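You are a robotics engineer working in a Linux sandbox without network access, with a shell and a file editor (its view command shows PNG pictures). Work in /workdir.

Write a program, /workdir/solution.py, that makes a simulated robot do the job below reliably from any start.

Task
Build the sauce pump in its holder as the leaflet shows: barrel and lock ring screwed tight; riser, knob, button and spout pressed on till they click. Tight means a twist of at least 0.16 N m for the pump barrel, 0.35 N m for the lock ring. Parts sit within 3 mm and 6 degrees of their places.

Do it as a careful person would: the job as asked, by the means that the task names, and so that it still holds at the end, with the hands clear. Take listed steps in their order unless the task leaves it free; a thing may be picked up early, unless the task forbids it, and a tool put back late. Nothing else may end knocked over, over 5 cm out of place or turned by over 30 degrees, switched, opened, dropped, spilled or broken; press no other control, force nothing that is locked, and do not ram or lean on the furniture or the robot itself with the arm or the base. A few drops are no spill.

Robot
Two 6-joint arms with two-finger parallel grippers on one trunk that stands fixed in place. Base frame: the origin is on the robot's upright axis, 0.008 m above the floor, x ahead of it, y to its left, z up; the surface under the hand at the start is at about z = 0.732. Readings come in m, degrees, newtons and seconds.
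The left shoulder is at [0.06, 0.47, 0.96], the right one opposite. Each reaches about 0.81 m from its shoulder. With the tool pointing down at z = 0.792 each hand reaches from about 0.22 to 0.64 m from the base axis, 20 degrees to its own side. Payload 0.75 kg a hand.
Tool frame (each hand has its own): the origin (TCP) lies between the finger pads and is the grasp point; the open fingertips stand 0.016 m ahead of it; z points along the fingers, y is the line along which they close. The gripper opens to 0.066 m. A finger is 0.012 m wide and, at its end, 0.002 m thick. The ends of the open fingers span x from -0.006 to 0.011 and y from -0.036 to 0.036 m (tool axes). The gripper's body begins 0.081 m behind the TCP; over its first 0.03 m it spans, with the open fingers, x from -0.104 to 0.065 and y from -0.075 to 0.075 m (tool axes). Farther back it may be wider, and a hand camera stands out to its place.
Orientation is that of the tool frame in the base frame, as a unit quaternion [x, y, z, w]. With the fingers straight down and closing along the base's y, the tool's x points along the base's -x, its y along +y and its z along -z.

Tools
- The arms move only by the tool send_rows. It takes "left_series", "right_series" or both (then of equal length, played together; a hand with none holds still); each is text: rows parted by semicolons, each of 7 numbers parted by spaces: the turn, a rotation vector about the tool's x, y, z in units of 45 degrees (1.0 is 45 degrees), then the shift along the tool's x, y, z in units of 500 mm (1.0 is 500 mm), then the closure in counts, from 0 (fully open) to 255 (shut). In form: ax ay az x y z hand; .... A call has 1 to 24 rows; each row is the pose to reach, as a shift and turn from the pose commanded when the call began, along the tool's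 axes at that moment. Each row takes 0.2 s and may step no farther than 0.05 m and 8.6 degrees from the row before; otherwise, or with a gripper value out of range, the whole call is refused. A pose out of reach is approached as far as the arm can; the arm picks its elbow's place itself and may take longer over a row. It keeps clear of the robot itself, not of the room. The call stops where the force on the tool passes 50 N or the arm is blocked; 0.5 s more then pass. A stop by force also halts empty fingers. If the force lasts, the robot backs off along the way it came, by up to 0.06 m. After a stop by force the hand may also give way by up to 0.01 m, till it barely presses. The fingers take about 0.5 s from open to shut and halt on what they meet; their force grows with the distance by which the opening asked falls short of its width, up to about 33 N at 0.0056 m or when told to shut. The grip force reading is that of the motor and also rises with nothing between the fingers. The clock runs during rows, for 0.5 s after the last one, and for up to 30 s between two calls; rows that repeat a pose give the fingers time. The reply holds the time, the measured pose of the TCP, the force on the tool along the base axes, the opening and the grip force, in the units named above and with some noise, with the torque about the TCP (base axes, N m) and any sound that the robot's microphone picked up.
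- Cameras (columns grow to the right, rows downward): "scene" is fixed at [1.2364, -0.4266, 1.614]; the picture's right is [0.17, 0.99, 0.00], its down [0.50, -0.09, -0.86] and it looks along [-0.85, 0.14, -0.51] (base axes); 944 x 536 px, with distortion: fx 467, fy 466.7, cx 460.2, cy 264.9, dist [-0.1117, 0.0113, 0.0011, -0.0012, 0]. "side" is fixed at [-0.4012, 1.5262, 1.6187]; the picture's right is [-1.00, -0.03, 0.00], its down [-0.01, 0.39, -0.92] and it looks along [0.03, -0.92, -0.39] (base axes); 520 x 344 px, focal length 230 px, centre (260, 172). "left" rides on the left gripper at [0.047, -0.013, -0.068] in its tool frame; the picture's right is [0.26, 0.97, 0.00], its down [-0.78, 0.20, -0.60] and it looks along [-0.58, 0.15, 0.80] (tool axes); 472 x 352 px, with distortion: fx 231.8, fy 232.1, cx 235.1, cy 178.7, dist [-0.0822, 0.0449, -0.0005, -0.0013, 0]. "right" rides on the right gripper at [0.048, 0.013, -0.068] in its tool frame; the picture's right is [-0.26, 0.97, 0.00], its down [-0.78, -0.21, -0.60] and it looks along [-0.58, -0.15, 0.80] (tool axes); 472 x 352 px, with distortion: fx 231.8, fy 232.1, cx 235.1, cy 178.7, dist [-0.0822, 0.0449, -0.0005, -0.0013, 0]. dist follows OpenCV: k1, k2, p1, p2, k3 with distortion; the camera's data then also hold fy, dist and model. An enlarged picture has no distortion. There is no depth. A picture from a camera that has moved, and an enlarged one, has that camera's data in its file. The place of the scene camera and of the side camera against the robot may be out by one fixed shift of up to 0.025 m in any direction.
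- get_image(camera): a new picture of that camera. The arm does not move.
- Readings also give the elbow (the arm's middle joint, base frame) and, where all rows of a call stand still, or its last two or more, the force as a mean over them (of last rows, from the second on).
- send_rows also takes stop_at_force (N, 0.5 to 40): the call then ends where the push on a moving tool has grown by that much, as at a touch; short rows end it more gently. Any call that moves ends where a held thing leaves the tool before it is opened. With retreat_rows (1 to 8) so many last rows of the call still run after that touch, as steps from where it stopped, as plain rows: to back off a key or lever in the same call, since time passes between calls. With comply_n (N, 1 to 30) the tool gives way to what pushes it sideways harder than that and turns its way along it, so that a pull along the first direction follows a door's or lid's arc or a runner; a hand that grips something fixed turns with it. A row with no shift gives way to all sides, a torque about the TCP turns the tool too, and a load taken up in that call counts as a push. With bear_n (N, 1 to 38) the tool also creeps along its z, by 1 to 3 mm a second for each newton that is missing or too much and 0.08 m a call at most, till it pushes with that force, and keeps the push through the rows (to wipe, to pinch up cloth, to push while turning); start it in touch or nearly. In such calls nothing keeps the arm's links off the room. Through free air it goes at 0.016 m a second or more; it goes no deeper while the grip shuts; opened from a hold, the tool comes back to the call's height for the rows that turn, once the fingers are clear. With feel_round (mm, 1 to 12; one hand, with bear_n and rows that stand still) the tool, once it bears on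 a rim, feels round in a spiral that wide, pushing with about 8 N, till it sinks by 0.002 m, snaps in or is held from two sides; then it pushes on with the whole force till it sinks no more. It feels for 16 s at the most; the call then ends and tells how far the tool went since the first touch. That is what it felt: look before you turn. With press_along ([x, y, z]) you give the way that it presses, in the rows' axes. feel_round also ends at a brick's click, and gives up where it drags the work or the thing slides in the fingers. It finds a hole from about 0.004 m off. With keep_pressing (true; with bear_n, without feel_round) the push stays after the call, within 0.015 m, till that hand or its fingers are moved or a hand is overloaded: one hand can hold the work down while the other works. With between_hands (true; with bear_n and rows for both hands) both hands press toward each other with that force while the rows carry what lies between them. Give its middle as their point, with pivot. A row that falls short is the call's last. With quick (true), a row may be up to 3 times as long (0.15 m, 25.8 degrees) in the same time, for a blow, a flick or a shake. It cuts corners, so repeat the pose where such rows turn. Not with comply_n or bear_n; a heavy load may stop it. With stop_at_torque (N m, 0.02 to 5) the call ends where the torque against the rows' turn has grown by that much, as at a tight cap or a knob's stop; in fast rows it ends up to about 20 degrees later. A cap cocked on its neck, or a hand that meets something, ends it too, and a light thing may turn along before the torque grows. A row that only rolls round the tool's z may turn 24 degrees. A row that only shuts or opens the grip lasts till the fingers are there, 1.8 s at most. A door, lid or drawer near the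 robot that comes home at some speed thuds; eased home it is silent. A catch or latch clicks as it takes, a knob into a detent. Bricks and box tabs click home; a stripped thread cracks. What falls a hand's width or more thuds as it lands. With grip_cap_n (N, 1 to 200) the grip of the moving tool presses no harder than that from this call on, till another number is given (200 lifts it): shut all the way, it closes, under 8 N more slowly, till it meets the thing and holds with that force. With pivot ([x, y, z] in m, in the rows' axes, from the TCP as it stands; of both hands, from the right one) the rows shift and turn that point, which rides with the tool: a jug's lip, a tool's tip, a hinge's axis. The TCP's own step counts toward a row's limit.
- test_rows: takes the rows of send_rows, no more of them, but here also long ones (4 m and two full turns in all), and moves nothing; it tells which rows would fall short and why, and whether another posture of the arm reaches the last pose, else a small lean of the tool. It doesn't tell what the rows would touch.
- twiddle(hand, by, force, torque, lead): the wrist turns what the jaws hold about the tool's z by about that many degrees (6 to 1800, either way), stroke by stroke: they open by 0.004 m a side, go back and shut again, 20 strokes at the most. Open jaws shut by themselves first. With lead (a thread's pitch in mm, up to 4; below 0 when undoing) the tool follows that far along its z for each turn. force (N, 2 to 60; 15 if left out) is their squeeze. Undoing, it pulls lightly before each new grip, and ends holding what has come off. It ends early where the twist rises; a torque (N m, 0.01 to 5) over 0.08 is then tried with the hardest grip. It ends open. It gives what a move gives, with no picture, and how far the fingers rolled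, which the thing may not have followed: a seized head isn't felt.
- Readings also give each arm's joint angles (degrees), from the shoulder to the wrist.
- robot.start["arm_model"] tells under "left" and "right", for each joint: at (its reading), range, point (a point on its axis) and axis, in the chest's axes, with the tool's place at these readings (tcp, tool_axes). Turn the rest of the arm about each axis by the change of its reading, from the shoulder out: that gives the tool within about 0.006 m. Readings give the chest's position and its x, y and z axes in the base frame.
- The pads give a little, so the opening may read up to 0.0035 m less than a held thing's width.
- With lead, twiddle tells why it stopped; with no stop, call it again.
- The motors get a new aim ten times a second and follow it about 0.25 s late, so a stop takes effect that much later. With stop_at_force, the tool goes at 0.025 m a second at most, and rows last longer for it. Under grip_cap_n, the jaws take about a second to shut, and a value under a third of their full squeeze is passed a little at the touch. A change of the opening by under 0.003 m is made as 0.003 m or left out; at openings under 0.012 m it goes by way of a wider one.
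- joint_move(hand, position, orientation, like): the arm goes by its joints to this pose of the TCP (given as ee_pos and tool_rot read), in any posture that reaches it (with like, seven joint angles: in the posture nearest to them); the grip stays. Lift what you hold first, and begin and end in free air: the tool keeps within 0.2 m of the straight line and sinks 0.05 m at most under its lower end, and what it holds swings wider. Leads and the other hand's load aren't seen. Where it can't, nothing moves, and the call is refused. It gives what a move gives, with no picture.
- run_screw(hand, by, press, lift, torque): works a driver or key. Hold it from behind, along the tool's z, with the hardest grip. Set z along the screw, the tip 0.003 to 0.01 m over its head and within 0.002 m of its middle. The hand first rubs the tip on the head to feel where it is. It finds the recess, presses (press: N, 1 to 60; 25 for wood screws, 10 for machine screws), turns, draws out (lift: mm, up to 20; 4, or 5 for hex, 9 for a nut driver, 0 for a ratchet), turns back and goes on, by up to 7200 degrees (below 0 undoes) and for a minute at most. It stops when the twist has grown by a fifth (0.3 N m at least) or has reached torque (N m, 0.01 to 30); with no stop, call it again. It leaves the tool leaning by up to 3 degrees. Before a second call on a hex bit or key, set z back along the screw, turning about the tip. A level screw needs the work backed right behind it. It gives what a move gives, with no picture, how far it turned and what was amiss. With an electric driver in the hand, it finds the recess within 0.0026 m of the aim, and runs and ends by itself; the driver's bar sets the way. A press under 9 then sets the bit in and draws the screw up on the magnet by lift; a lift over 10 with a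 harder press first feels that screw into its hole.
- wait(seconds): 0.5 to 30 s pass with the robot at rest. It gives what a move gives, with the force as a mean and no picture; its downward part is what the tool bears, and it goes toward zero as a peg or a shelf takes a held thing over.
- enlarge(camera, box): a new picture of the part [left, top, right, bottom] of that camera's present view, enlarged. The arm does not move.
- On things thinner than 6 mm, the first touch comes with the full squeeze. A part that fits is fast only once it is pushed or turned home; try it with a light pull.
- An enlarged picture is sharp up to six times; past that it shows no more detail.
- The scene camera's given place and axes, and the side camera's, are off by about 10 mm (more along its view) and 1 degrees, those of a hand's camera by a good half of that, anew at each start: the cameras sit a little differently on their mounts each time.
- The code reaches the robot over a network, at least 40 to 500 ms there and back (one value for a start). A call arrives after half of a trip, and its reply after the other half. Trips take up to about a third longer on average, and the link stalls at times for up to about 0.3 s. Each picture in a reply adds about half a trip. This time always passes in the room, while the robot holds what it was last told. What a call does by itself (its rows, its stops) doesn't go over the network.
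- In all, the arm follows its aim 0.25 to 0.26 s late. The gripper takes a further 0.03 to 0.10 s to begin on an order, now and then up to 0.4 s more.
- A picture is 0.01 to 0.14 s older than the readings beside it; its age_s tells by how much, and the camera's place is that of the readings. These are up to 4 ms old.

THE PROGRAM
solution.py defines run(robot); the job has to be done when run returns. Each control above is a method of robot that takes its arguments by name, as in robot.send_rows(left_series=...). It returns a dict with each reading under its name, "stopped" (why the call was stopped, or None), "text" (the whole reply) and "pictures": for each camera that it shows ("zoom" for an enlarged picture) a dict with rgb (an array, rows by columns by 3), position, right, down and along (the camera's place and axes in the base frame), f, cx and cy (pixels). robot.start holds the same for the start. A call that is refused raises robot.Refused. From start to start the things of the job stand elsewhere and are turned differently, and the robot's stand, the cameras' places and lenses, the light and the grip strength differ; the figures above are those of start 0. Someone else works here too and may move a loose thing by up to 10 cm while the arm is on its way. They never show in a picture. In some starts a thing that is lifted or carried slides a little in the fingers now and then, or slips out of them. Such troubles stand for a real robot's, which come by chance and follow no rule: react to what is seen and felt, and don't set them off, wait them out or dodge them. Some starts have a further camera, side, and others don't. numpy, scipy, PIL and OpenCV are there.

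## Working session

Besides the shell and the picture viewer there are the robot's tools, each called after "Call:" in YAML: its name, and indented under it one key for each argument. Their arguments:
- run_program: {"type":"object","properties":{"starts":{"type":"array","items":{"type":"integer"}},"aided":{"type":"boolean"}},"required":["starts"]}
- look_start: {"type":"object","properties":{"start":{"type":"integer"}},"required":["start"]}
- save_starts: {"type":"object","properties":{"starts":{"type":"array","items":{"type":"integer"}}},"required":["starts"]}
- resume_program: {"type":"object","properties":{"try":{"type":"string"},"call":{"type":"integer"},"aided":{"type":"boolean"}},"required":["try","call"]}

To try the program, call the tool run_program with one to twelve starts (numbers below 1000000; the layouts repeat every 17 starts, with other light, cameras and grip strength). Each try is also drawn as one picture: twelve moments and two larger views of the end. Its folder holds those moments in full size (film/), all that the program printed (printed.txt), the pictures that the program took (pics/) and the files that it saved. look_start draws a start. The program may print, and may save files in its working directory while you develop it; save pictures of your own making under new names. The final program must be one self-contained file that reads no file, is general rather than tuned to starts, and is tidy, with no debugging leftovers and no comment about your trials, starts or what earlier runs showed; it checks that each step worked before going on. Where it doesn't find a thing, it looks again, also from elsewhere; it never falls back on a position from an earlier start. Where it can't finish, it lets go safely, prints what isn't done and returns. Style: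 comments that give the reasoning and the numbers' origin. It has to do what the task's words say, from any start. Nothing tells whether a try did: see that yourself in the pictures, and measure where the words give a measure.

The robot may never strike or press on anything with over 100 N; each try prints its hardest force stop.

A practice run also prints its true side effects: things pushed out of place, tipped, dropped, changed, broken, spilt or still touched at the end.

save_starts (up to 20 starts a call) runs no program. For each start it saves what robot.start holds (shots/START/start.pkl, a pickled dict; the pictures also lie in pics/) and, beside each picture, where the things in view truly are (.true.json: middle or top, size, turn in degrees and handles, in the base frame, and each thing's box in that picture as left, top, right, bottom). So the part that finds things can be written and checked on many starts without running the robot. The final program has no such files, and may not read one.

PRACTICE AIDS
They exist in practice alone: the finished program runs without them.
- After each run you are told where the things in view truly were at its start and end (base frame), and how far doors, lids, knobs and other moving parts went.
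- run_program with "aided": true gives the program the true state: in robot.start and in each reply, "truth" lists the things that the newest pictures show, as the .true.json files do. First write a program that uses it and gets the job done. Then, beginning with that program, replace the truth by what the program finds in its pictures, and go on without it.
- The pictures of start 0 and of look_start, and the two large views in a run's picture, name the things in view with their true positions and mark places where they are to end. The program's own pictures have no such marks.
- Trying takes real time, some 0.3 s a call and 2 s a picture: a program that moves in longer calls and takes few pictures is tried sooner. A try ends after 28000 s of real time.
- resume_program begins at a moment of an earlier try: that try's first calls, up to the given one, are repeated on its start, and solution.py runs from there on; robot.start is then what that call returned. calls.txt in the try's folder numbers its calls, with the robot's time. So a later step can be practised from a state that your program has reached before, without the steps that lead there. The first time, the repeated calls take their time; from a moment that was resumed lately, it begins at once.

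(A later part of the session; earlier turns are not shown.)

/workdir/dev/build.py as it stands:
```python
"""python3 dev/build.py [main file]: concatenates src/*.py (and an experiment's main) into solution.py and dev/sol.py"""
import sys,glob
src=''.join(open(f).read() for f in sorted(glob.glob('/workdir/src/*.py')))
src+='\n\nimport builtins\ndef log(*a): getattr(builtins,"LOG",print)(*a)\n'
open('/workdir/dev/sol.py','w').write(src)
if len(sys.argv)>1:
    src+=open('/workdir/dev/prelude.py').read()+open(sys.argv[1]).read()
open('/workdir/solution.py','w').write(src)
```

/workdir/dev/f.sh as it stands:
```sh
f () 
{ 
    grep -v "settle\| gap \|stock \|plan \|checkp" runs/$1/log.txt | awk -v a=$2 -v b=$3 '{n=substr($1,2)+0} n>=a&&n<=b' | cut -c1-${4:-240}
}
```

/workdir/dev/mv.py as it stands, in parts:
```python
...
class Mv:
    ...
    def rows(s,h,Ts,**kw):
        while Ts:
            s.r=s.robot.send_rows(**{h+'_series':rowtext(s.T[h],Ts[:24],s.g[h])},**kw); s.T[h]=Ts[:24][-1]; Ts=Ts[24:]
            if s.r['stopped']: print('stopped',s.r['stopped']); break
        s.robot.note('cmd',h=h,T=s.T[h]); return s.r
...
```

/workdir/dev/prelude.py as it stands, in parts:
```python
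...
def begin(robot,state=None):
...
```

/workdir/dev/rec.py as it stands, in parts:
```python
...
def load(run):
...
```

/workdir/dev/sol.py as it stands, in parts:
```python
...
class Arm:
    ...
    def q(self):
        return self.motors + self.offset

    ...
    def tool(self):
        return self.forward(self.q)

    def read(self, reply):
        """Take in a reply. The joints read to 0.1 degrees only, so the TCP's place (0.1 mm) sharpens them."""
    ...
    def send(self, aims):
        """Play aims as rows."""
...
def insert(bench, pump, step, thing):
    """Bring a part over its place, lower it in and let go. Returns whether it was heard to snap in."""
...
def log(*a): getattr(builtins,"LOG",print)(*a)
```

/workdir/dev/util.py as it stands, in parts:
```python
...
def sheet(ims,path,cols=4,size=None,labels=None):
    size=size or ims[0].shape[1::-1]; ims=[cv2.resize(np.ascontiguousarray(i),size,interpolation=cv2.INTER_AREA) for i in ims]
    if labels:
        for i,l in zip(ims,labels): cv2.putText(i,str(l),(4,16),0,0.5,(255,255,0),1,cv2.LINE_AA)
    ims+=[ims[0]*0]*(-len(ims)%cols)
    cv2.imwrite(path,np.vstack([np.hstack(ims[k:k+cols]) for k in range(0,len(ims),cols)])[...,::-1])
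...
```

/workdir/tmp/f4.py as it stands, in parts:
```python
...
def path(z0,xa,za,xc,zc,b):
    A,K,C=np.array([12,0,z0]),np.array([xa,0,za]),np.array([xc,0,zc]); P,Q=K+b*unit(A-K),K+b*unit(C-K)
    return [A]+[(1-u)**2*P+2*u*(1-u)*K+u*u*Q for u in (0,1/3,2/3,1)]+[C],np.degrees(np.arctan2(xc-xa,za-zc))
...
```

Call:
run_program:
  starts: [35,36,37,38]
  aided: true

```text
start 35: the program ran to its end; ended at 2758 s after 1102 calls; force stops 0; side effects: none; picture: runs/042_start35/film.png
truly, at the start (base frame, m): valve block middle [0.366, 0.321, 0.763], turned -160.0 degrees; valve ball middle [0.473, -0.421, 0.754], turned -49.0 degrees; return spring middle [0.385, 0.104, 0.769], turned 63.0 degrees; piston middle [0.313, 0.121, 0.799], turned -115.0 degrees; rod guide middle [0.346, 0.023, 0.758], turned 40.0 degrees; pump lid middle [0.401, -0.259, 0.753], turned -97.0 degrees; portion ring middle [0.316, -0.367, 0.751], turned 12.0 degrees; portion ring middle [0.353, -0.038, 0.751], turned -12.0 degrees; pump barrel middle [0.523, 0.17, 0.771], turned 8.0 degrees; riser pipe middle [0.67, -0.302, 0.761], turned -95.0 degrees; lock ring middle [0.39, 0.218, 0.757], turned 177.0 degrees; pump knob middle [0.625, -0.451, 0.758], turned -88.0 degrees; colour button middle [0.276, -0.202, 0.754], turned -137.0 degrees; spout middle [0.548, 0.006, 0.764], turned -180.0 degrees; drying board middle [0.551, -0.291, 0.757], turned -92.0 degrees
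truly, at the end (base frame, m): valve block middle [0.486, -0.023, 0.768], turned -94.0 degrees; piston middle [0.488, 0.005, 0.871], turned -119.0 degrees; rod guide middle [0.488, 0.005, 0.877], turned -20.0 degrees; pump lid middle [0.487, -0.016, 0.865], turned -94.0 degrees; portion ring middle [0.488, 0.005, 0.903], turned -33.0 degrees; portion ring middle [0.488, 0.005, 0.894], turned -33.0 degrees; pump barrel middle [0.488, 0.005, 0.824], turned 72.0 degrees; riser pipe middle [0.484, -0.061, 0.828], turned -36.0 degrees; lock ring middle [0.488, 0.005, 0.872], turned 70.0 degrees; pump knob middle [0.488, 0.005, 0.925], turned 33.0 degrees; colour button middle [0.488, 0.005, 0.939], turned -127.0 degrees; spout middle [0.481, -0.082, 0.882], turned -96.0 degrees; ham rose middle [0.371, -0.663, 0.758], turned -109.0 degrees; ham rose middle [0.436, -0.663, 0.758], turned 106.0 degrees; ham dish middle [0.436, -0.666, 0.753], turned -92.0 degrees; ham rose middle [0.501, -0.666, 0.758], turned -83.0 degrees
pump lid: it slipped out of the fingers
colour button: it is no longer there

start 36: the program ran to its end; ended at 955 s after 436 calls; force stops 2, the hardest at 50 N; side effects: none; picture: runs/042_start36/film.png
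truly, at the start (base frame, m): valve block middle [0.342, 0.457, 0.759], turned 86.0 degrees; valve ball middle [0.342, -0.36, 0.75], turned -137.0 degrees; valve ball middle [0.553, 0.07, 0.75], turned -60.0 degrees; return spring middle [0.595, 0.205, 0.764], turned -46.0 degrees; piston middle [0.454, 0.339, 0.795], turned 13.0 degrees; rod guide middle [0.312, 0.204, 0.754], turned -73.0 degrees; pump lid middle [0.384, -0.109, 0.749], turned 178.0 degrees; portion ring middle [0.244, -0.194, 0.746], turned -87.0 degrees; portion ring middle [0.427, -0.216, 0.746], turned 175.0 degrees; pump barrel middle [0.333, 0.091, 0.767], turned 69.0 degrees; riser pipe middle [0.355, -0.293, 0.756], turned -10.0 degrees; lock ring middle [0.508, 0.261, 0.753], turned -152.0 degrees; pump knob middle [0.642, -0.217, 0.753], turned 58.0 degrees; colour button middle [0.634, -0.134, 0.749], turned -15.0 degrees; spout middle [0.504, -0.386, 0.751], turned 0.0 degrees; drying board middle [0.525, -0.159, 0.753], turned -90.0 degrees
truly, at the end (base frame, m): valve block middle [0.399, 0.297, 0.759], turned 92.0 degrees; valve ball middle [0.567, 0.076, 0.75], turned -5.0 degrees; valve ball middle [0.719, 0.4, 0.75], turned 62.0 degrees; return spring middle [0.595, 0.205, 0.764], turned -46.0 degrees; piston middle [0.45, 0.354, 0.795], turned -76.0 degrees; rod guide middle [0.312, 0.204, 0.754], turned -73.0 degrees; pump lid middle [0.384, -0.109, 0.749], turned 178.0 degrees; portion ring middle [0.244, -0.194, 0.746], turned -87.0 degrees; portion ring middle [0.427, -0.216, 0.746], turned 175.0 degrees; pump barrel middle [0.356, 0.406, 0.766], turned 176.0 degrees; riser pipe middle [0.355, -0.293, 0.756], turned -10.0 degrees; lock ring middle [0.578, 0.506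, 0.753], turned 177.0 degrees; pump knob middle [0.642, -0.217, 0.753], turned 58.0 degrees; colour button middle [0.634, -0.134, 0.749], turned -15.0 degrees; spout middle [0.504, -0.386, 0.751], turned 0.0 degrees; ham rose middle [0.357, -0.537, 0.754], turned -108.0 degrees
pump barrel: it does not show at its place
pump barrel: the arm met something
pump barrel: the arm met something
pump barrel: the arm met something
pump barrel: the arm met something
pump barrel: the arm met something
pump barrel: the arm met something
STOP 3 Trouble('the arm met something')

start 37: the program ran to its end; ended at 2278 s after 1059 calls; force stops 0; side effects: none; picture: runs/042_start37/film.png
truly, at the start (base frame, m): valve block middle [0.417, 0.457, 0.757], turned -66.0 degrees; valve ball middle [0.335, -0.138, 0.748], turned -179.0 degrees; valve ball middle [0.479, -0.008, 0.748], turned 97.0 degrees; return spring middle [0.533, 0.414, 0.762], turned -74.0 degrees; piston middle [0.345, 0.382, 0.793], turned -61.0 degrees; rod guide middle [0.419, 0.627, 0.752], turned -86.0 degrees; pump lid middle [0.337, 0.089, 0.747], turned 173.0 degrees; portion ring middle [0.472, 0.043, 0.744], turned -35.0 degrees; portion ring middle [0.384, -0.042, 0.744], turned -107.0 degrees; pump barrel middle [0.398, 0.299, 0.765], turned -176.0 degrees; riser pipe middle [0.512, 0.301, 0.758], turned 82.0 degrees; lock ring middle [0.282, 0.263, 0.751], turned -123.0 degrees; pump knob middle [0.531, -0.29, 0.751], turned 23.0 degrees; colour button middle [0.432, -0.033, 0.747], turned 128.0 degrees; spout middle [0.644, 0.17, 0.75], turned -98.0 degrees; drying board middle [0.573, -0.064, 0.751], turned -83.0 degrees
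truly, at the end (base frame, m): valve block middle [0.467, 0.189, 0.762], turned -84.0 degrees; return spring middle [0.466, 0.217, 0.789], turned -59.0 degrees; piston middle [0.465, 0.217, 0.865], turned 17.0 degrees; rod guide middle [0.465, 0.217, 0.87], turned 80.0 degrees; pump lid middle [0.468, 0.195, 0.859], turned -85.0 degrees; pump barrel middle [0.465, 0.217, 0.817], turned 49.0 degrees; riser pipe middle [0.471, 0.152, 0.821], turned -70.0 degrees; lock ring middle [0.465, 0.217, 0.866], turned 1.0 degrees; pump knob middle [0.465, 0.217, 0.918], turned 102.0 degrees; spout middle [0.473, 0.131, 0.876], turned -84.0 degrees; ham rose middle [0.454, -0.46, 0.752], turned -100.0 degrees; artichoke quarter middle [0.469, -0.588, 0.75], turned -92.0 degrees; ham rose middle [0.519, -0.45, 0.752], turned 115.0 degrees; ham dish middle [0.519, -0.453, 0.747], turned -83.0 degrees; artichoke quarter middle [0.534, -0.581, 0.75], turned 85.0 degrees; artichoke dish middle [0.534, -0.582, 0.747], turned -83.0 degrees
return spring: it does not go in
return spring: it does not go in
return spring: it does not go in
return spring: it does not go in
return spring: it does not go in
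lock ring: it is no longer there
spout: it is no longer there

start 38: the program ran to its end; ended at 761 s after 297 calls; force stops 0; side effects: sp barrel is still touched; picture: runs/042_start38/film.png
truly, at the start (base frame, m): valve block middle [0.329, -0.041, 0.75], turned 70.0 degrees; valve ball middle [0.454, -0.425, 0.741], turned -127.0 degrees; valve ball middle [0.3, -0.283, 0.741], turned 42.0 degrees; return spring middle [0.417, 0.382, 0.755], turned 138.0 degrees; piston middle [0.451, 0.147, 0.786], turned 158.0 degrees; rod guide middle [0.322, 0.085, 0.745], turned -134.0 degrees; pump lid middle [0.418, -0.209, 0.74], turned -93.0 degrees; portion ring middle [0.296, -0.212, 0.737], turned 44.0 degrees; pump barrel middle [0.597, -0.077, 0.758], turned -1.0 degrees; riser pipe middle [0.45, -0.05, 0.752], turned 10.0 degrees; lock ring middle [0.316, 0.223, 0.744], turned -34.0 degrees; pump knob middle [0.323, -0.397, 0.744], turned -94.0 degrees; colour button middle [0.682, -0.289, 0.74], turned 57.0 degrees; spout middle [0.61, 0.111, 0.743], turned -70.0 degrees; drying board middle [0.575, -0.255, 0.744], turned -87.0 degrees
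truly, at the end (base frame, m): valve block middle [0.486, 0.003, 0.755], turned -86.0 degrees; valve ball middle [0.484, 0.03, 0.758], turned 1.0 degrees; return spring middle [0.417, 0.382, 0.755], turned 138.0 degrees; piston middle [0.451, 0.147, 0.786], turned 158.0 degrees; rod guide middle [0.322, 0.085, 0.745], turned -134.0 degrees; pump lid middle [0.418, -0.209, 0.74], turned -93.0 degrees; pump barrel middle [0.503, -0.048, 0.824], turned 156.0 degrees; riser pipe middle [0.425, 0.239, 0.787], turned 76.0 degrees; lock ring middle [0.316, 0.223, 0.744], turned -34.0 degrees; pump knob middle [0.323, -0.397, 0.744], turned -94.0 degrees; colour button middle [0.682, -0.289, 0.74], turned 57.0 degrees; spout middle [0.61, 0.111, 0.743], turned -70.0 degrees; drying board middle [0.575, -0.255, 0.744], turned -87.0 degrees; pump leaflet middle [0.801, 0.046, 0.865], turned -92.0 degrees
riser pipe: the fingers missed it
pump barrel: the arm met something
pump barrel: the arm met something
pump barrel: the arm met something
pump barrel: the arm met something
pump barrel: the arm met something
pump barrel: the arm met something
pump barrel: the arm met something
STOP 3 Trouble('the arm met something')
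```

```bash
cd /workdir; . dev/f.sh; grep -n "STEP\|TROUBLE" runs/042_start36/log.txt | cut -c1-260 | head -9; f 042_start36 195 300 330
```

```text
43:[161] STEP 0 valve block
63:[188] STEP 1 valve ball
80:[208] STEP 2 valve ball
99:[230] STEP 3 pump barrel
120:[267] TROUBLE it does not show at its place [([0.551, 0.315, 0.769], -50.0, 91, [0.73, 0.808])] 
144:[414] TROUBLE the arm met something [([0.534, 0.319, 0.785], -46.0, 95, [0.743, 0.828])] stops so far: 1 | stopped in row 4 (left hand): the arm was blocked; the commanded pose is now the measured one
147:[415] TROUBLE the arm met something [([0.522, 0.322, 0.792], -44.0, 98, [0.747, 0.836])] stops so far: 2 | stopped in row 5 (left hand): the arm was blocked; the commanded pose is now the measured one
150:[416] TROUBLE the arm met something [([0.514, 0.324, 0.811], -42.0, 101, [0.765, 0.858])] stops so far: 3 | stopped in row 5 (left hand): the arm was blocked; the commanded pose is now the measured one
153:[417] TROUBLE the arm met something [([0.509, 0.325, 0.836], -41.0, 103, [0.789, 0.884])] stops so far: 4 | stopped in row 5 (left hand): the arm was blocked; the commanded pose is now the measured one
[195]  in hand 0.74 [ 0.11  0.28 -0.01] [-0. -0. -0.] 0.0145
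[195] hold left lean 11 [0.45 0.13 0.79] goal [ 45.  43.  77. -12.  58. -84.]
[197]  in hand 0.77 [-0.1  -0.01  0.24] [ 0.  0. -0.] 0.0145
[197]  peek 0.92 0.04
[199]  mouth 0.5 [ 0.91 -0.93 -0.09]
[204]  path (-0.8 1.1 3.7 F1) (1.4 -0.1 1.4 F3) (-0.2 -0.1 -1.0 F2)
[204]  release [([0.342, -0.36, 0.75], -137.0, 0, [0.742, 0.758]), ([0.453, 0.133, 0.784], -1.0, 10, [0.774, 0.794])]
[208]  after 0.85 [-0.61 -0.84  0.11] [0. 0. 0.] [([0.342, -0.36, 0.75], -137.0, 0, [0.742, 0.758]), ([0.453, 0.132, 0.767], -3.0, 79, [0.754, 0.779])]
[208] STEP 2 valve ball
[208] hold right lean 10 [ 0.35 -0.36  0.76] pick [ 24.  25. 122.  -5.  43. -17.]
[211]  hover 0.67 [-0.5  -0.52 -0.04] [0. 0. 0.]
[216]  in hand 0.73 [-0.04 -0.02 -0.04] [ 0.  0. -0.] 0.0145
[216] hold right lean 28 [0.46 0.06 0.8 ] goal [ 52.  57.  52.   6.  43. 138.]
[219]  in hand 0.81 [ 0.16  0.09 -0.48] [ 0. -0.  0.] 0.0145
[219]  peek 1.0 0.04
[221]  mouth 0.52 [1.29 0.49 0.41]
[226]  path (-0.0 1.2 2.1 F1) (0.3 -0.7 -0.8 F3)
[226]  release [([0.454, 0.066, 0.788], 90.0, 20, [0.776, 0.799]), ([0.453, 0.132, 0.767], -3.0, 79, [0.754, 0.779])]
[230]  after 0.85 [-2.66  0.08  0.79] [0. 0. 0.] [([0.451, 0.067, 0.767], 57.0, 27, [0.755, 0.779]), ([0.453, 0.132, 0.767], -5.0, 78, [0.754, 0.779])]
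[230] STEP 3 pump barrel
[230] hold left lean 36 [0.34 0.09 0.77] pick [ 64.  55.  65. -25.  86. 140.]
[235]  hover 0.46 [-0.8  -1.11 -1.58] [-0.37  0.62 -0.  ]
[239]  in hand 0.4 [ 0.51 -0.32 -0.52] [0.38 0.09 0.46] 0.0426
[239] hold left lean 50 [0.46 0.14 0.82] goal [23. 50. 73. 52. 76. 60.]
[241]  in hand 0.37 [-0.05 -0.9  -0.44] [ 0.8  -0.78  0.95] 0.0426
[241]  peek 0.98 0.06
[243]  mouth 0.51 [-1.84 -0.61 -0.62]
[250]  path (-0.7 0.5 8.3 F-2) (-0.4 -0.7 7.1 F-1) (0.1 -0.8 7.1 F1) (0.2 -0.9 7.1 F2)
[256]  path (0.2 -0.9 7.1 F2) (0.9 -1.6 7.1 F1) (1.3 -1.6 7.2 F-0) (0.2 -1.6 7.1 F1) (1.1 -1.9 6.8 F1) (-0.2 -0.8 3.7 F-3)
[259]  path (1.0 -0.6 0.4 F-4) (0.9 -0.8 0.3 F2) (1.1 -0.9 0.3 F2)
[259]  release [([0.452, 0.133, 0.824], 60.0, 1, [0.773, 0.874])]
[263]  after 0.25 [ 0.31 -3.65 -1.12] [-0.98  2.7  -0.  ] [([0.456, 0.14, 0.826], 56.0, 6, [0.773, 0.88])]
[265]  after 0.09 [-0.71  2.84 -0.58] [ 1.64 -1.76  0.  ] [([0.551, 0.315, 0.769], -50.0, 91, [0.73, 0.808])]
[267]  after 0.05 [-1.52 -1.98 -2.02] [-0.84  2.78 -0.  ] [([0.551, 0.315, 0.769], -50.0, 91, [0.73, 0.808])]
[267] TROUBLE it does not show at its place [([0.551, 0.315, 0.769], -50.0, 91, [0.73, 0.808])] 
[274] examined pump barrel [0.45 0.14 0.82] 0.09 2.5 0.07
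[288] examined pump barrel [0.5  0.16 0.77] 0.2 8.7 0.06
[292] examined pump barrel [0.5  0.   0.77] 0.08 1.2 0.08
[296] examined pump barrel [0.52 0.1  0.76] 0.08 6.4 0.04
[300] examined pump barrel [0.53 0.16 0.78] 0.17 -3.1 0.17
```

```bash
cd /workdir && . dev/f.sh; f 042_start38 110 290 260
```

```text
[111] examined valve ball [ 0.45 -0.42  0.74] 0.69 -0.2 0.69
[115] examined valve ball [ 0.5  -0.38  0.73] 0.86 5.3 0.26
[120] examined valve ball [ 0.6  -0.15  0.74] 0.23 3.2 0.21
[126] examined valve ball [0.53 0.09 0.73] 0.26 6.0 0.02
[131] examined valve ball [ 0.29 -0.21  0.74] 0.34 2.6 0.17
[135] examined valve ball [ 0.29 -0.21  0.74] 0.27 3.4 0.07
[139] examined valve ball [ 0.54 -0.35  0.73] 0.33 4.6 0.16
[143] examined valve ball [ 0.3  -0.28  0.74] 0.52 2.1 0.52
[143] STEP 0 valve block
[143] ASIDE riser pipe
[143] hold left lean 27 [ 0.43 -0.01  0.76] pick [ 50.  50.  75.  15.  31. -29.]
[147]  hover 0.55 [-0.39 -0.69 -1.42] [ 0.01 -0.19  0.  ]
[149] TROUBLE the fingers missed it [([0.449, -0.051, 0.752], 9.0, 87, [0.729, 0.775])] 
[168] examined riser pipe [ 0.45 -0.05  0.75] 0.46 -1.0 0.46
[168] found [ 0.45 -0.05  0.75] [([0.447, -0.053, 0.752], 6.0, 86, [0.729, 0.775])]
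[168] hold left lean 25 [ 0.43 -0.01  0.76] pick [ 50.  50.  73.  13.  34. -26.]
[172]  hover 0.56 [-0.17 -0.07 -0.47] [-0.02  0.34  0.  ]
[177]  in hand 0.49 [-0.05  0.32  1.35] [-0.15 -0.91 -0.26] 0.0168
[177] hold left lean 61 [0.43 0.25 0.84] put [ 9. 42. 93. 55. 83. 41.]
[180]  in hand 0.56 [-0.05  0.01 -0.03] [0.08 0.04 0.14] 0.0168
[188]  path (0.6 0.0 20.0 F-1) (2.4 -0.4 17.1 F-0) (0.8 0.1 12.6 F-0) (-0.7 0.2 8.6 F-0) (-0.8 0.5 4.4 F-0) (1.6 -0.1 0.8 F-1) (1.4 -0.6 0.2 F5) (1.2 -0.8 0.1 F4)
[191] hold left lean 10 [ 0.32 -0.06  0.76] pick [ 61.  59.  50.   9.  65. 129.]
[194]  hover 0.67 [-1.31 -0.15 -0.77] [-0.3  -0.07  0.08]
[199]  in hand 0.66 [-0.2   0.36  0.14] [ 0.41 -0.47  0.21] 0.0551
[199] hold left lean 11 [0.57 0.27 0.77] put [  25.   50.   68.  -11.   58. -104.]
[202]  in hand 0.63 [0.02 0.04 0.12] [-0.    0.05 -0.02] 0.0551
[211]  path (0.2 -0.3 20.8 F0) (0.5 -0.2 18.5 F-0) (-0.2 0.6 12.4 F0) (-0.1 0.1 8.5 F1) (1.0 -0.5 6.0 F0) (-0.2 -0.1 2.3 F0) (0.3 -0.3 -0.1 F3) (0.9 -0.6 -0.1 F5) (1.1 -0.6 -0.1 F6)
[214] hold left lean 10 [0.57 0.27 0.77] pick [  18.   58.   54.    9.   74. -120.]
[217]  hover 0.67 [ 0.12  1.22 -0.29] [ 0.   -0.08 -0.16]
[221]  in hand 0.61 [-0.03  0.26 -0.02] [-0.1  -0.19 -0.22] 0.0551
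[221] hold left lean 10 [0.48 0.03 0.77] goal [ 44.  63.  42.   8.  68. -45.]
[223]  in hand 0.57 [ 0.02  0.04 -0.17] [ 0.12  0.11 -0.07] 0.0551
[223]  peek 0.71 0.02
[225]  mouth 0.57 [ 0.11 -0.13 -1.04]
[236]  path (0.2 0.2 14.1 F0) (-0.6 -0.9 8.7 F-1) (1.2 0.0 5.8 F0) (0.5 -0.9 2.8 F0) (0.6 -0.9 0.7 F1) (0.9 -1.0 0.3 F7) (1.0 -1.2 0.4 F3)
[236]  release [([0.486, 0.003, 0.755], -87.0, 0, [0.738, 0.772])]
[240]  after 0.63 [1.07 1.2  0.66] [ 0.05  0.08 -0.27] [([0.486, 0.003, 0.755], -87.0, 0, [0.738, 0.772])]
[240] STEP 1 valve ball
[240] hold right lean 0 [ 0.46 -0.42  0.75] pick [  7.  32. 109.   0.  39. -38.]
[244]  hover 0.62 [-0.16  1.64 -0.94] [0. 0. 0.]
[250]  in hand 0.68 [-0.36  0.46  0.21] [-0. -0. -0.] 0.0145
[250] hold right lean 20 [0.48 0.03 0.78] goal [ 50.  63.  41.  -1.  56. -43.]
[252]  in hand 0.73 [-0.04 -0.    0.05] [-0.  0. -0.] 0.0145
[252]  peek 0.9 0.02
[254]  mouth 0.49 [ 0.52  0.25 -0.11]
[261]  path (0.7 -1.5 1.9 F1) (0.1 0.6 -2.3 F2)
[261]  release [([0.485, 0.031, 0.773], -77.0, 19, [0.761, 0.784]), ([0.3, -0.283, 0.741], 42.0, 0, [0.733, 0.749])]
[265]  after 0.77 [-0.47 -1.05  0.09] [0. 0. 0.] [([0.484, 0.03, 0.758], 1.0, 29, [0.746, 0.77]), ([0.3, -0.283, 0.741], 42.0, 0, [0.733, 0.749])]
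[265] STEP 2 valve ball
[265] hold right lean 10 [ 0.3  -0.28  0.75] pick [ 39.  27. 122.  -2.  41.  -5.]
[267]  hover 0.72 [ 0.17 -2.49  0.3 ] [0. 0. 0.]
[271]  in hand 0.73 [-0.29  0.44 -0.92] [ 0. -0. -0.] 0.0145
[271] hold right lean 10 [ 0.49 -0.04  0.79] goal [ 43.  61.  42.   8.  71. 127.]
[273]  in hand 0.82 [ 0.12  0.08 -0.33] [-0.  0.  0.] 0.0145
[273]  peek 1.0 0.02
[275]  mouth 0.57 [-0.14 -1.32  0.21]
[278]  path (0.5 -0.3 -1.1 F2)
[278]  release [([0.488, -0.035, 0.779], -90.0, 2, [0.771, 0.787])]
[282]  after 0.85 [-0.28 -0.91  0.56] [0. 0. 0.] [([0.488, -0.036, 0.758], -89.0, 13, [0.748, 0.768])]
[282] STEP 3 pump barrel
[282] hold right lean 30 [ 0.56 -0.08  0.77] pick [ 44.  60.  54. -29.  48.  61.]
[285]  hover 0.4 [ 0.63 -0.58 -1.43] [ 0.14  0.32 -0.  ]
[289]  in hand 0.37 [-0.42  0.44 -0.62] [-0.02  0.35 -0.03] 0.0536
[289] hold right lean 55 [0.48 0.03 0.84] goal [ 63.  55.  60. -64.  52. -85.]
[290] TROUBLE the arm met something [([0.582, -0.09, 0.79], 24.0, 80, [0.753, 0.827])] stops so far: 1 | stopped in row 5 (right hand): the arm was blocked; the commanded pose is now the measured one
[290] hold right lean 55 [0.48 0.03 0.84] goal [ 63.  55.  60. -64.  52. -85.]
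```

```bash
cd /workdir && grep -h END runs/042*/log.txt; cat > tmp/c.py <<'EOF'
import sys; sys.path.insert(0,'dev')
import rec,numpy as np
L=rec.load('runs/'+sys.argv[1]); 
for i in range(int(sys.argv[2]),int(sys.argv[3])+1):
    n,k,r=L[i]
    if n!='send_rows': print(i,n); continue
    h='left' if 'left_series' in k else 'right'; rows=k[h+'_series'].split(';')
    ex=' | '.join(l for l in r['text'].split('\n') if not l.startswith(('left_','right_','chest','time_s','head')))
    print(i,r['time_s'],h,len(rows),np.delete(r[h+'_joint angles'],2),r[h+'_ee_pos'],r[h+'_ft_force'],r[h+'_finger_gap'],ex[:200])
    if len(sys.argv)>4:
        for row in rows[:int(sys.argv[4])]: print('     ',(np.array(row.split(),float)*[45,45,45,500,500,500,1]).round(1).tolist())
EOF
python3 tmp/c.py 042_start38 288 291 7;  python3 tmp/c.py 042_start38 292 297; python3 tmp/c.py 042_start36 258 265;  python3 tmp/c.py 042_start36 410 422
cat > tmp/pc.py <<'EOF'
"""tmp/pc.py run call call ... -> tmp/a.png"""
import sys; sys.path.insert(0,'dev')
import rec; from util import *
ims=[];lab=[]
for a in sys.argv[1:]:
    if '_' in a: L=rec.load('runs/'+a); continue
    ims.append(gam(list(L[int(a)][2]['pictures'].values())[0]['rgb'],.75)); lab.append(a)
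sheet(ims,'tmp/a.png',min(3,len(ims)),(472,352),lab)
EOF
python3 tmp/pc.py 042_start36 241 263 265
```

```text
[1102] END all cpu 163 sim 2757.5
[436] END 3 cpu 140 sim 954.9
[1059] END all cpu 126 sim 2277.6
[297] END 3 cpu 88 sim 760.7
288 737.8 right 4 [ 43.8  57.8  53.9 -26.6  50.3  60.8] [0.5638, -0.0822, 0.7836] [9.6, 9.6, -7.0] 0.0536 right joints allow a turn about the tool's z of: [110.0, -230.0]
      [-1.6, -1.2, 0.8, -19.4, 6.2, -28.4, 255.0]
      [-1.6, -1.2, 0.8, -22.8, 6.1, -35.0, 255.0]
      [-1.6, -1.2, 0.8, -26.3, 6.0, -41.6, 255.0]
      [-1.6, -1.2, 0.8, -29.9, 6.0, -48.2, 255.0]
289 enlarge
290 740.7 right 24 [ 43.8  57.   51.1 -23.1  58.8  55.7] [0.5528, -0.0901, 0.7989] [2.4, 2.6, -1.7] 0.0536 right joints allow a turn about the tool's z of: [120.0, -230.0] | stops so far: 1 | stopped in row 5 (right hand): the arm was blocked; the commanded pose is now the measured one
      [0.1, 0.2, 0.0, -12.8, 0.6, -23.6, 255.0]
      [0.0, 0.2, -0.0, -27.2, 1.2, -49.9, 255.0]
      [-0.0, 0.3, -0.1, -41.7, 1.8, -76.2, 255.0]
      [-0.1, 0.3, -0.1, -56.2, 2.3, -102.5, 255.0]
      [-0.1, 0.3, -0.2, -60.3, 2.5, -110.0, 255.0]
      [0.6, -0.7, -7.8, -55.8, 5.7, -108.7, 255.0]
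      [1.0, -1.6, -15.0, -53.1, 9.2, -109.3, 255.0]
291 743.0 right 24 [ 43.8  56.8  48.9 -21.4  64.8  52.7] [0.5448, -0.0961, 0.8083] [3.3, 2.6, -1.7] 0.0536 right joints allow a turn about the tool's z of: [120.0, -220.0] | stops so far: 2 | stopped in row 5 (right hand): the arm was blocked; the commanded pose is now the measured one
      [-1.2, -1.1, 0.6, -16.5, 1.9, -28.6, 255.0]
      [-2.3, -2.2, 1.1, -31.9, 2.6, -57.8, 255.0]
      [-2.4, -2.2, 1.0, -43.1, -0.2, -85.5, 255.0]
      [-2.4, -2.2, 1.0, -54.2, -3.1, -113.2, 255.0]
      [-2.5, -2.2, 0.9, -62.9, -5.3, -134.7, 255.0]
      [-1.5, -3.6, -6.4, -59.7, -1.8, -132.9, 255.0]
      [-0.8, -4.9, -13.3, -57.9, 1.8, -133.2, 255.0]
292 745.5 right 24 [ 43.8  56.6  43.6 -19.7  73.4  48.6] [0.5395, -0.0994, 0.8349] [4.5, 4.2, -1.1] 0.0536 right joints allow a turn about the tool's z of: [120.0, -220.0] | stops so far: 3 | stopped in row 6 (right hand): the arm was blocked; the commanded pose is now the measured one
293 750.4 right 24 [ 53.2  55.5  45.1 -38.3  71.1 -23.1] [0.5207, -0.0503, 0.8682] [-7.1, -8.3, -2.6] 0.0536 right joints allow a turn about the tool's z of: [190.0, -150.0] | stops so far: 4 | stopped in row 19 (right hand): the arm was blocked; the commanded pose is now the measured one
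294 753.2 right 19 [ 55.8  55.3  46.  -43.2  70.  -46.9] [0.5115, -0.0332, 0.8753] [-6.2, -10.0, -4.0] 0.0536 right joints allow a turn about the tool's z of: [220.0, -120.0] | stops so far: 5 | stopped in row 9 (right hand): the arm was blocked; the commanded pose is now the measured one
295 756.0 right 15 [ 58.5  54.9  48.9 -48.7  66.4 -67.9] [0.5013, -0.0131, 0.8764] [-6.1, -11.3, -2.5] 0.0536 right joints allow a turn about the tool's z of: [240.0, -100.0] | stops so far: 6 | stopped in row 9 (right hand): the arm was blocked; the commanded pose is now the measured one
296 758.2 right 11 [ 59.8  54.6  50.3 -50.5  64.8 -78.9] [0.4935, -0.0029, 0.8752] [-5.4, -9.8, -2.3] 0.0536 right joints allow a turn about the tool's z of: [250.0, -90.0] | stops so far: 7 | stopped in row 7 (right hand): the arm was blocked; the commanded pose is now the measured one
297 760.7 right 24 [ 56.8  54.4  54.1 -48.9  68.9 -77.5] [0.5018, -0.0514, 0.8522] [-0.2, 0.8, -2.6] 0.0536 right joints allow a turn about the tool's z of: [250.0, -90.0] | stops so far: 8 | stopped in row 6 (right hand): the arm was blocked; the commanded pose is now the measured one
258 600.5 left 6 [22.9 50.3 72.3 51.1 77.8 59.6] [0.4532, 0.1389, 0.8182] [-3.1, 2.3, 1.8] 0.0426 left joints allow a turn about the tool's z of: [230.0, -110.0]
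259 602.4 left 6 [22.9 50.3 72.3 51.1 77.8 59.3] [0.4532, 0.1389, 0.8182] [-4.1, 2.7, 2.3] 0.0426 left joints allow a turn about the tool's z of: [230.0, -110.0]
260 603.4 left 2 [22.9 50.3 72.2 51.1 77.9 59.3] [0.453, 0.1388, 0.8181] [-4.7, 1.3, -5.6] 0.0426 left joints allow a turn about the tool's z of: [230.0, -110.0]
261 604.5 left 1 [22.9 50.3 72.3 51.8 78.  59.2] [0.453, 0.1372, 0.8199] [0.7, -1.0, -3.4] 0.0554 left joints allow a turn about the tool's z of: [230.0, -110.0]
262 606.3 left 6 [19.9 48.9 70.  50.1 82.1 59.8] [0.4697, 0.1599, 0.8432] [7.7, -5.4, -11.4] 0.0551 left joints allow a turn about the tool's z of: [230.0, -110.0]
263 enlarge
264 610.3 left 14 [40.9 34.7 55.1 -0.4 90.5 89.4] [0.4532, 0.1318, 0.9734] [0.7, 0.8, -4.0] 0.0554 left joints allow a turn about the tool's z of: [260.0, -80.0]
265 enlarge
410 904.5 left 16 [10.5 60.5 49.8 18.4 89.2 43.6] [0.5484, 0.3155, 0.7726] [2.6, -0.2, 1.1] 0.0554 left joints allow a turn about the tool's z of: [210.0, -130.0]
411 906.1 left 1 [10.5 60.5 50.  18.5 89.1 43.6] [0.5482, 0.3153, 0.7722] [6.6, 1.0, 5.3] 0.0422 left joints allow a turn about the tool's z of: [210.0, -130.0]
412 907.5 left 4 [10.5 60.6 49.6 18.4 91.9 44.7] [0.541, 0.3171, 0.7764] [6.3, -1.9, -15.2] 0.0422 left joints allow a turn about the tool's z of: [220.0, -130.0]
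413 get_image
414 909.6 left 24 [10.5 60.7 47.7 18.4 97.2 47. ] [0.5324, 0.3191, 0.7893] [4.3, -0.7, -5.0] 0.0422 left joints allow a turn about the tool's z of: [220.0, -120.0] | stops so far: 1 | stopped in row 4 (left hand): the arm was blocked; the commanded pose is now the measured one
415 911.5 left 24 [ 10.5  60.7  47.6  18.3 101.3  48.4] [0.5207, 0.322, 0.7959] [3.2, -0.4, -4.9] 0.0422 left joints allow a turn about the tool's z of: [220.0, -120.0] | stops so far: 2 | stopped in row 5 (left hand): the arm was blocked; the commanded pose is now the measured one
416 913.6 left 24 [ 10.5  60.6  45.4  18.8 107.3  50.6] [0.5132, 0.3238, 0.816] [4.1, -0.9, -4.4] 0.0422 left joints allow a turn about the tool's z of: [220.0, -120.0] | stops so far: 3 | stopped in row 5 (left hand): the arm was blocked; the commanded pose is now the measured one
417 915.5 left 24 [ 10.5  60.4  42.   19.7 113.8  53.3] [0.5086, 0.3242, 0.8413] [2.2, -0.8, -4.6] 0.0422 left joints allow a turn about the tool's z of: [220.0, -120.0] | stops so far: 4 | stopped in row 5 (left hand): the arm was blocked; the commanded pose is now the measured one
418 917.9 left 24 [ 10.7  60.1  42.1  19.9 119.7  56. ] [0.4926, 0.3281, 0.8561] [-2.1, -0.5, -3.9] 0.0422 left joints allow a turn about the tool's z of: [230.0, -120.0] | stops so far: 5, the hardest at 50 N | stopped in row 6 (left hand): the force on the tool passed its limit at 50 N (the readings are 
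419 919.7 left 24 [ 10.2  58.6  49.9  20.2 120.5  56. ] [0.4669, 0.3364, 0.8493] [-10.0, 2.1, -4.0] 0.0422 left joints allow a turn about the tool's z of: [230.0, -120.0] | stops so far: 6, the hardest at 50 N | stopped in row 5 (left hand): the force on the tool passed its limit at 50 N (the readings are 
420 925.7 left 24 [ 24.5   3.2 115.3 -20.   74.2 -51.8] [0.3614, 0.4048, 0.9285] [6.9, -3.4, -6.2] 0.0422 left joints allow a turn about the tool's z of: [120.0, -220.0] | stops so far: 6, the hardest at 50 N
421 928.1 left 8 [ 25.3  18.4 125.  -28.   49.6 -46.3] [0.3612, 0.4068, 0.8009] [0.2, -0.4, -2.2] 0.0422 left joints allow a turn about the tool's z of: [130.0, -220.0] | stops so far: 6, the hardest at 50 N
422 get_image
```

View /workdir/tmp/a.png

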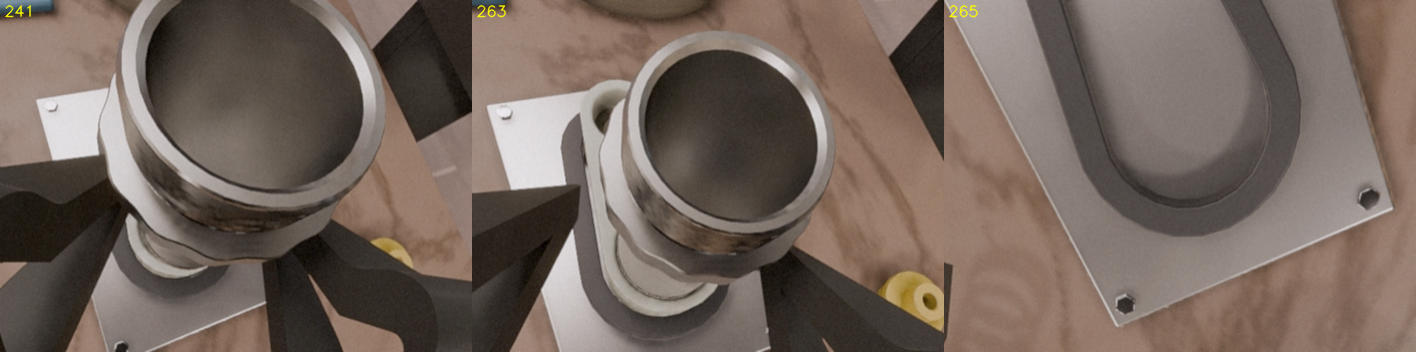

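```bash
cd /workdir && cat > tmp/lift.py <<'EOF'
import sys; sys.path.insert(0,'dev')
import rec,numpy as np,pickle
for run in sys.argv[1:]:
    f=open(f'runs/{run}/log.pkl','rb'); i=-1; print(run); last={}; n0=0
    while True:
        try: n,k,r=pickle.load(f); i+=1
        except: break
        if n!='send_rows': continue
        h='left' if 'left_series' in k else 'right'; g=r[h+'_finger_gap']; q=np.delete(r[h+'_joint angles'],2); p=np.array(r[h+'_ee_pos'])
        if k[h+'_series'].endswith('255') and (.041<g<.0435 or .052<g<.0542) and h in last and n0<5 and i<330 and (abs(q-last[h][0]).max()>1.5):
            a,b=np.radians(q[1:3]); w=.06*np.cos(a)+.3*np.sin(a)+.3*np.sin(a+b); t=np.hypot(p[0]-.06,p[1]-(.47 if h=='left' else -.47)); n0+=1
            print(' ',i,last[h][0][1:3],'->',q[1:3],'wrist',round(w,3),'tcp',round(t,3),'dz',round((p[2]-last[h][1][2])*1e3),r[h+'_ft_force'],r['stopped'] and 'STOP')
        last[h]=q,p
EOF
python3 tmp/lift.py 042_start35 042_start37 042_start36 042_start38 041_start37 024_start17 025_start17; ls runs/042_start35; head -3 runs/042_start35/calls.txt | cut -c1-200; python3 - <<'EOF'
import pickle
s=pickle.load(open('/workdir/shots/0/start.pkl','rb')); print({k:(v if k!='pictures' else 0) for k,v in s['arm_model'].items() if k!='left'})
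EOF
```

```text
042_start35
  218 [43.8 87.2] -> [40.6 87.2] wrist 0.478 tcp 0.559 dz 25 [4.8, -3.1, -5.5] None
  220 [40.6 87.2] -> [57.3 49.9] wrist 0.571 tcp 0.627 dz 45 [1.0, -0.5, 1.2] None
  222 [57.3 49.9] -> [59.8 45.4] wrist 0.579 tcp 0.646 dz -4 [-8.0, 7.2, 0.2] None
  224 [59.8 45.4] -> [59.2 48.1] wrist 0.575 tcp 0.629 dz -2 [10.1, -7.3, -4.1] None
  244 [59.2 34.3] -> [48.7 54.8] wrist 0.557 tcp 0.634 dz -3 [5.8, -8.4, 16.0] None
042_start37
  210 [39.9 92.9] -> [37.  92.8] wrist 0.459 tcp 0.376 dz 25 [-0.2, 0.6, -11.1] None
  212 [37.  92.8] -> [48.8 68.5] wrist 0.532 tcp 0.469 dz 74 [-9.1, 2.4, -4.4] None
  213 [48.8 68.5] -> [51.8 68.5] wrist 0.532 tcp 0.469 dz -27 [1.1, -0.5, -3.2] None
  215 [51.8 68.5] -> [45.  82.9] wrist 0.491 tcp 0.414 dz -2 [8.3, -0.9, -9.8] None
  217 [45.  82.9] -> [53.2 67.1] wrist 0.535 tcp 0.47 dz -3 [-8.5, 1.6, -4.0] None
042_start36
  238 [55.2 65. ] -> [53.1 65.2] wrist 0.54 tcp 0.462 dz 19 [5.1, -8.5, -10.6] None
  240 [53.1 65.2] -> [46.5 73.6] wrist 0.518 tcp 0.512 dz 50 [-0.3, -0.3, -3.7] None
  242 [46.5 73.6] -> [46.1 75.2] wrist 0.514 tcp 0.523 dz -6 [9.7, -6.1, -9.2] None
  244 [46.1 75.2] -> [47.5 72.5] wrist 0.522 tcp 0.513 dz 5 [-10.1, 3.0, -3.9] None
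  245 [47.5 72.5] -> [49.1 72.2] wrist 0.522 tcp 0.513 dz -13 [-8.1, 3.9, -2.3] None
042_start38
  288 [60.1 53.5] -> [57.8 53.9] wrist 0.565 tcp 0.636 dz 19 [9.6, 9.6, -7.0] None
  290 [57.8 53.9] -> [57.  51.1] wrist 0.569 tcp 0.622 dz 15 [2.4, 2.6, -1.7] STOP
  291 [57.  51.1] -> [56.8 48.9] wrist 0.573 tcp 0.612 dz 9 [3.3, 2.6, -1.7] STOP
  292 [56.8 48.9] -> [56.6 43.6] wrist 0.579 tcp 0.606 dz 27 [4.5, 4.2, -1.1] STOP
  293 [56.6 43.6] -> [55.5 45.1] wrist 0.576 tcp 0.623 dz 33 [-7.1, -8.3, -2.6] STOP
041_start37
  265 [40.1 92.6] -> [37.  92.6] wrist 0.46 tcp 0.376 dz 25 [3.2, -2.0, -9.4] None
  267 [37.  92.6] -> [52.3 68.7] wrist 0.531 tcp 0.468 dz 46 [-9.3, 2.1, -4.1] None
  269 [52.3 68.7] -> [46.  82.6] wrist 0.492 tcp 0.414 dz -3 [7.8, -1.5, -10.2] None
  271 [46.  82.6] -> [53.2 67.6] wrist 0.534 tcp 0.47 dz 2 [-9.5, 1.9, -3.2] None
  294 [32.6 82.5] -> [32.6 82.5] wrist 0.484 tcp 0.479 dz 0 [-0.1, 0.0, 18.8] None
024_start17
  6 [57.2 38.3] -> [57.  38.9] wrist 0.583 tcp 0.586 dz -1 [-2.6, 2.8, 10.7] None
  7 [57.  38.9] -> [56.8 39.4] wrist 0.582 tcp 0.586 dz -1 [4.0, -4.2, 17.0] None
  8 [56.8 39.4] -> [56.9 39.3] wrist 0.582 tcp 0.586 dz -1 [-6.9, 7.2, 11.3] None
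  16 [57.  38.6] -> [56.1 40.7] wrist 0.58 tcp 0.587 dz -1 [-2.0, 1.9, 17.5] None
  17 [56.1 40.7] -> [56.1 41.1] wrist 0.58 tcp 0.587 dz -2 [-9.8, 8.7, 17.3] None
025_start17
calls.txt
film
film.png
log.pkl
log.txt
pics
printed.txt
s0.pkl
s1.pkl
s10.pkl
s11.pkl
s12.pkl
s13.pkl
s14.pkl
s2.pkl
s3.pkl
s4.pkl
s5.pkl
s6.pkl
s7.pkl
s8.pkl
s9.pkl
solution.py
stock.pkl
1 4.2 s send_rows
2 8.1 s send_rows
3 13.9 s send_rows
{'right': {'at': [60.83, 19.66, 0.0, 63.74, 0.0, 97.48, 60.8], 'range': [[-175.0, 175.0], [-104.0, 70.0], [0.0, 0.0], [2.0, 178.0], [-175.0, 175.0], [-105.0, 126.0], [-175.0, 175.0]], 'point': [[0.06, -0.47, -0.048], [0.06, -0.47, 0.0], [0.06, -0.47, 0.0], [0.1365, -0.3329, 0.2625], [0.2334, -0.1594, 0.2855], [0.2818, -0.0727, 0.297], [0.281, -0.0741, 0.1922]], 'axis': [[0.0, 0.0, 1.0], [-0.8731, 0.4875, 0.0], [0.0, 0.0, 0.0], [-0.8731, 0.4875, 0.0], [0.4842, 0.8673, 0.115], [-0.8731, 0.4875, -0.0001], [-0.0074, -0.0134, -0.9999]], 'slides': [False, False, False, False, False, False, False], 'tcp': [0.2804, -0.0754, 0.0972], 'tool_axes': [[-1.0, 0.0004, 0.0066], [0.0003, 0.9999, -0.0134], [-0.0066, -0.0134, -0.9999]]}}
```

```bash
cd /workdir && cat > dev/exp_lift.py <<'EOF'
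def run(robot):
    b=begin(robot,'042_start38/s2.pkl'); a=b.arms[1]; a.read(robot.start); a.closure=255
    a.aim=a.motors-np.radians([0,3.8,.9,0,0,0])
    def go(tag,d,n,still=0):
        s=a.aim.copy(); t=a.reply['time_s']
        try: a.send([s+np.radians(d)*(k+1)/n for k in range(n)]+[s+np.radians(d)]*still)
        except Trouble: tag+=' STOP'
        log(tag,n,still,'dt',round(a.reply['time_s']-t,1),'q',np.degrees(a.motors),'lag',np.degrees(a.motors-s-np.radians(d))[1:3],'z',round(a.tool[2,3],3),a.force,a.moment)
    S=np.array([0,1.,0,0,0,0]); E=np.array([0,0,1.,0,0,0])
    go('still',0*S,8)
    for k in range(3): go('up2',-2*S,4); go('still',0*S,8)
    go('up6 fast',-6*S,2); go('still',0*S,5); go('still',0*S,5)
    go('down6',6*S,6); go('up6 slow',-6*S,12); go('still',0*S,5)
    go('stretch',-20*E+8*S,12); go('still',0*S,5)
    for k in range(3): go('up2',-2*S,4); go('still',0*S,8)
    go('up6 slow',-6*S,12); go('still',0*S,8)
    go('bend',45*E-10*S,20); go('still',0*S,8); go('up9 fast',-9*S,3); go('still',0*S,5)
EOF
python3 dev/build.py dev/exp_lift.py
```

```text
(no output)
```

Call:
resume_program:
  try: "042_start38"
  call: 288
  aided: true

```text
start 38: the program ran to its end; ended at 799 s after 27 calls; force stops 0; side effects: sp barrel is still touched; picture: runs/043_start38/film.png
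truly, at the start (base frame, m): valve block middle [0.329, -0.041, 0.75], turned 70.0 degrees; valve ball middle [0.454, -0.425, 0.741], turned -127.0 degrees; valve ball middle [0.3, -0.283, 0.741], turned 42.0 degrees; return spring middle [0.417, 0.382, 0.755], turned 138.0 degrees; piston middle [0.451, 0.147, 0.786], turned 158.0 degrees; rod guide middle [0.322, 0.085, 0.745], turned -134.0 degrees; pump lid middle [0.418, -0.209, 0.74], turned -93.0 degrees; portion ring middle [0.296, -0.212, 0.737], turned 44.0 degrees; pump barrel middle [0.597, -0.077, 0.758], turned -1.0 degrees; riser pipe middle [0.45, -0.05, 0.752], turned 10.0 degrees; lock ring middle [0.316, 0.223, 0.744], turned -34.0 degrees; pump knob middle [0.323, -0.397, 0.744], turned -94.0 degrees; colour button middle [0.682, -0.289, 0.74], turned 57.0 degrees; spout middle [0.61, 0.111, 0.743], turned -70.0 degrees; drying board middle [0.575, -0.255, 0.744], turned -87.0 degrees
truly, at the end (base frame, m): valve block middle [0.486, 0.003, 0.755], turned -86.0 degrees; return spring middle [0.417, 0.382, 0.755], turned 138.0 degrees; piston middle [0.451, 0.147, 0.786], turned 158.0 degrees; rod guide middle [0.322, 0.085, 0.745], turned -134.0 degrees; pump lid middle [0.41, -0.215, 0.74], turned -93.0 degrees; portion ring middle [0.296, -0.212, 0.737], turned 44.0 degrees; pump barrel middle [0.523, -0.145, 0.796], turned 108.0 degrees; riser pipe middle [0.425, 0.239, 0.787], turned 76.0 degrees; lock ring middle [0.316, 0.223, 0.744], turned -34.0 degrees; pump knob middle [0.323, -0.397, 0.744], turned -94.0 degrees; colour button middle [0.682, -0.289, 0.74], turned 57.0 degrees; spout middle [0.61, 0.111, 0.743], turned -70.0 degrees; drying board middle [0.572, -0.263, 0.744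], turned -85.0 degrees; pump leaflet middle [0.801, 0.046, 0.865], turned -92.0 degrees
```

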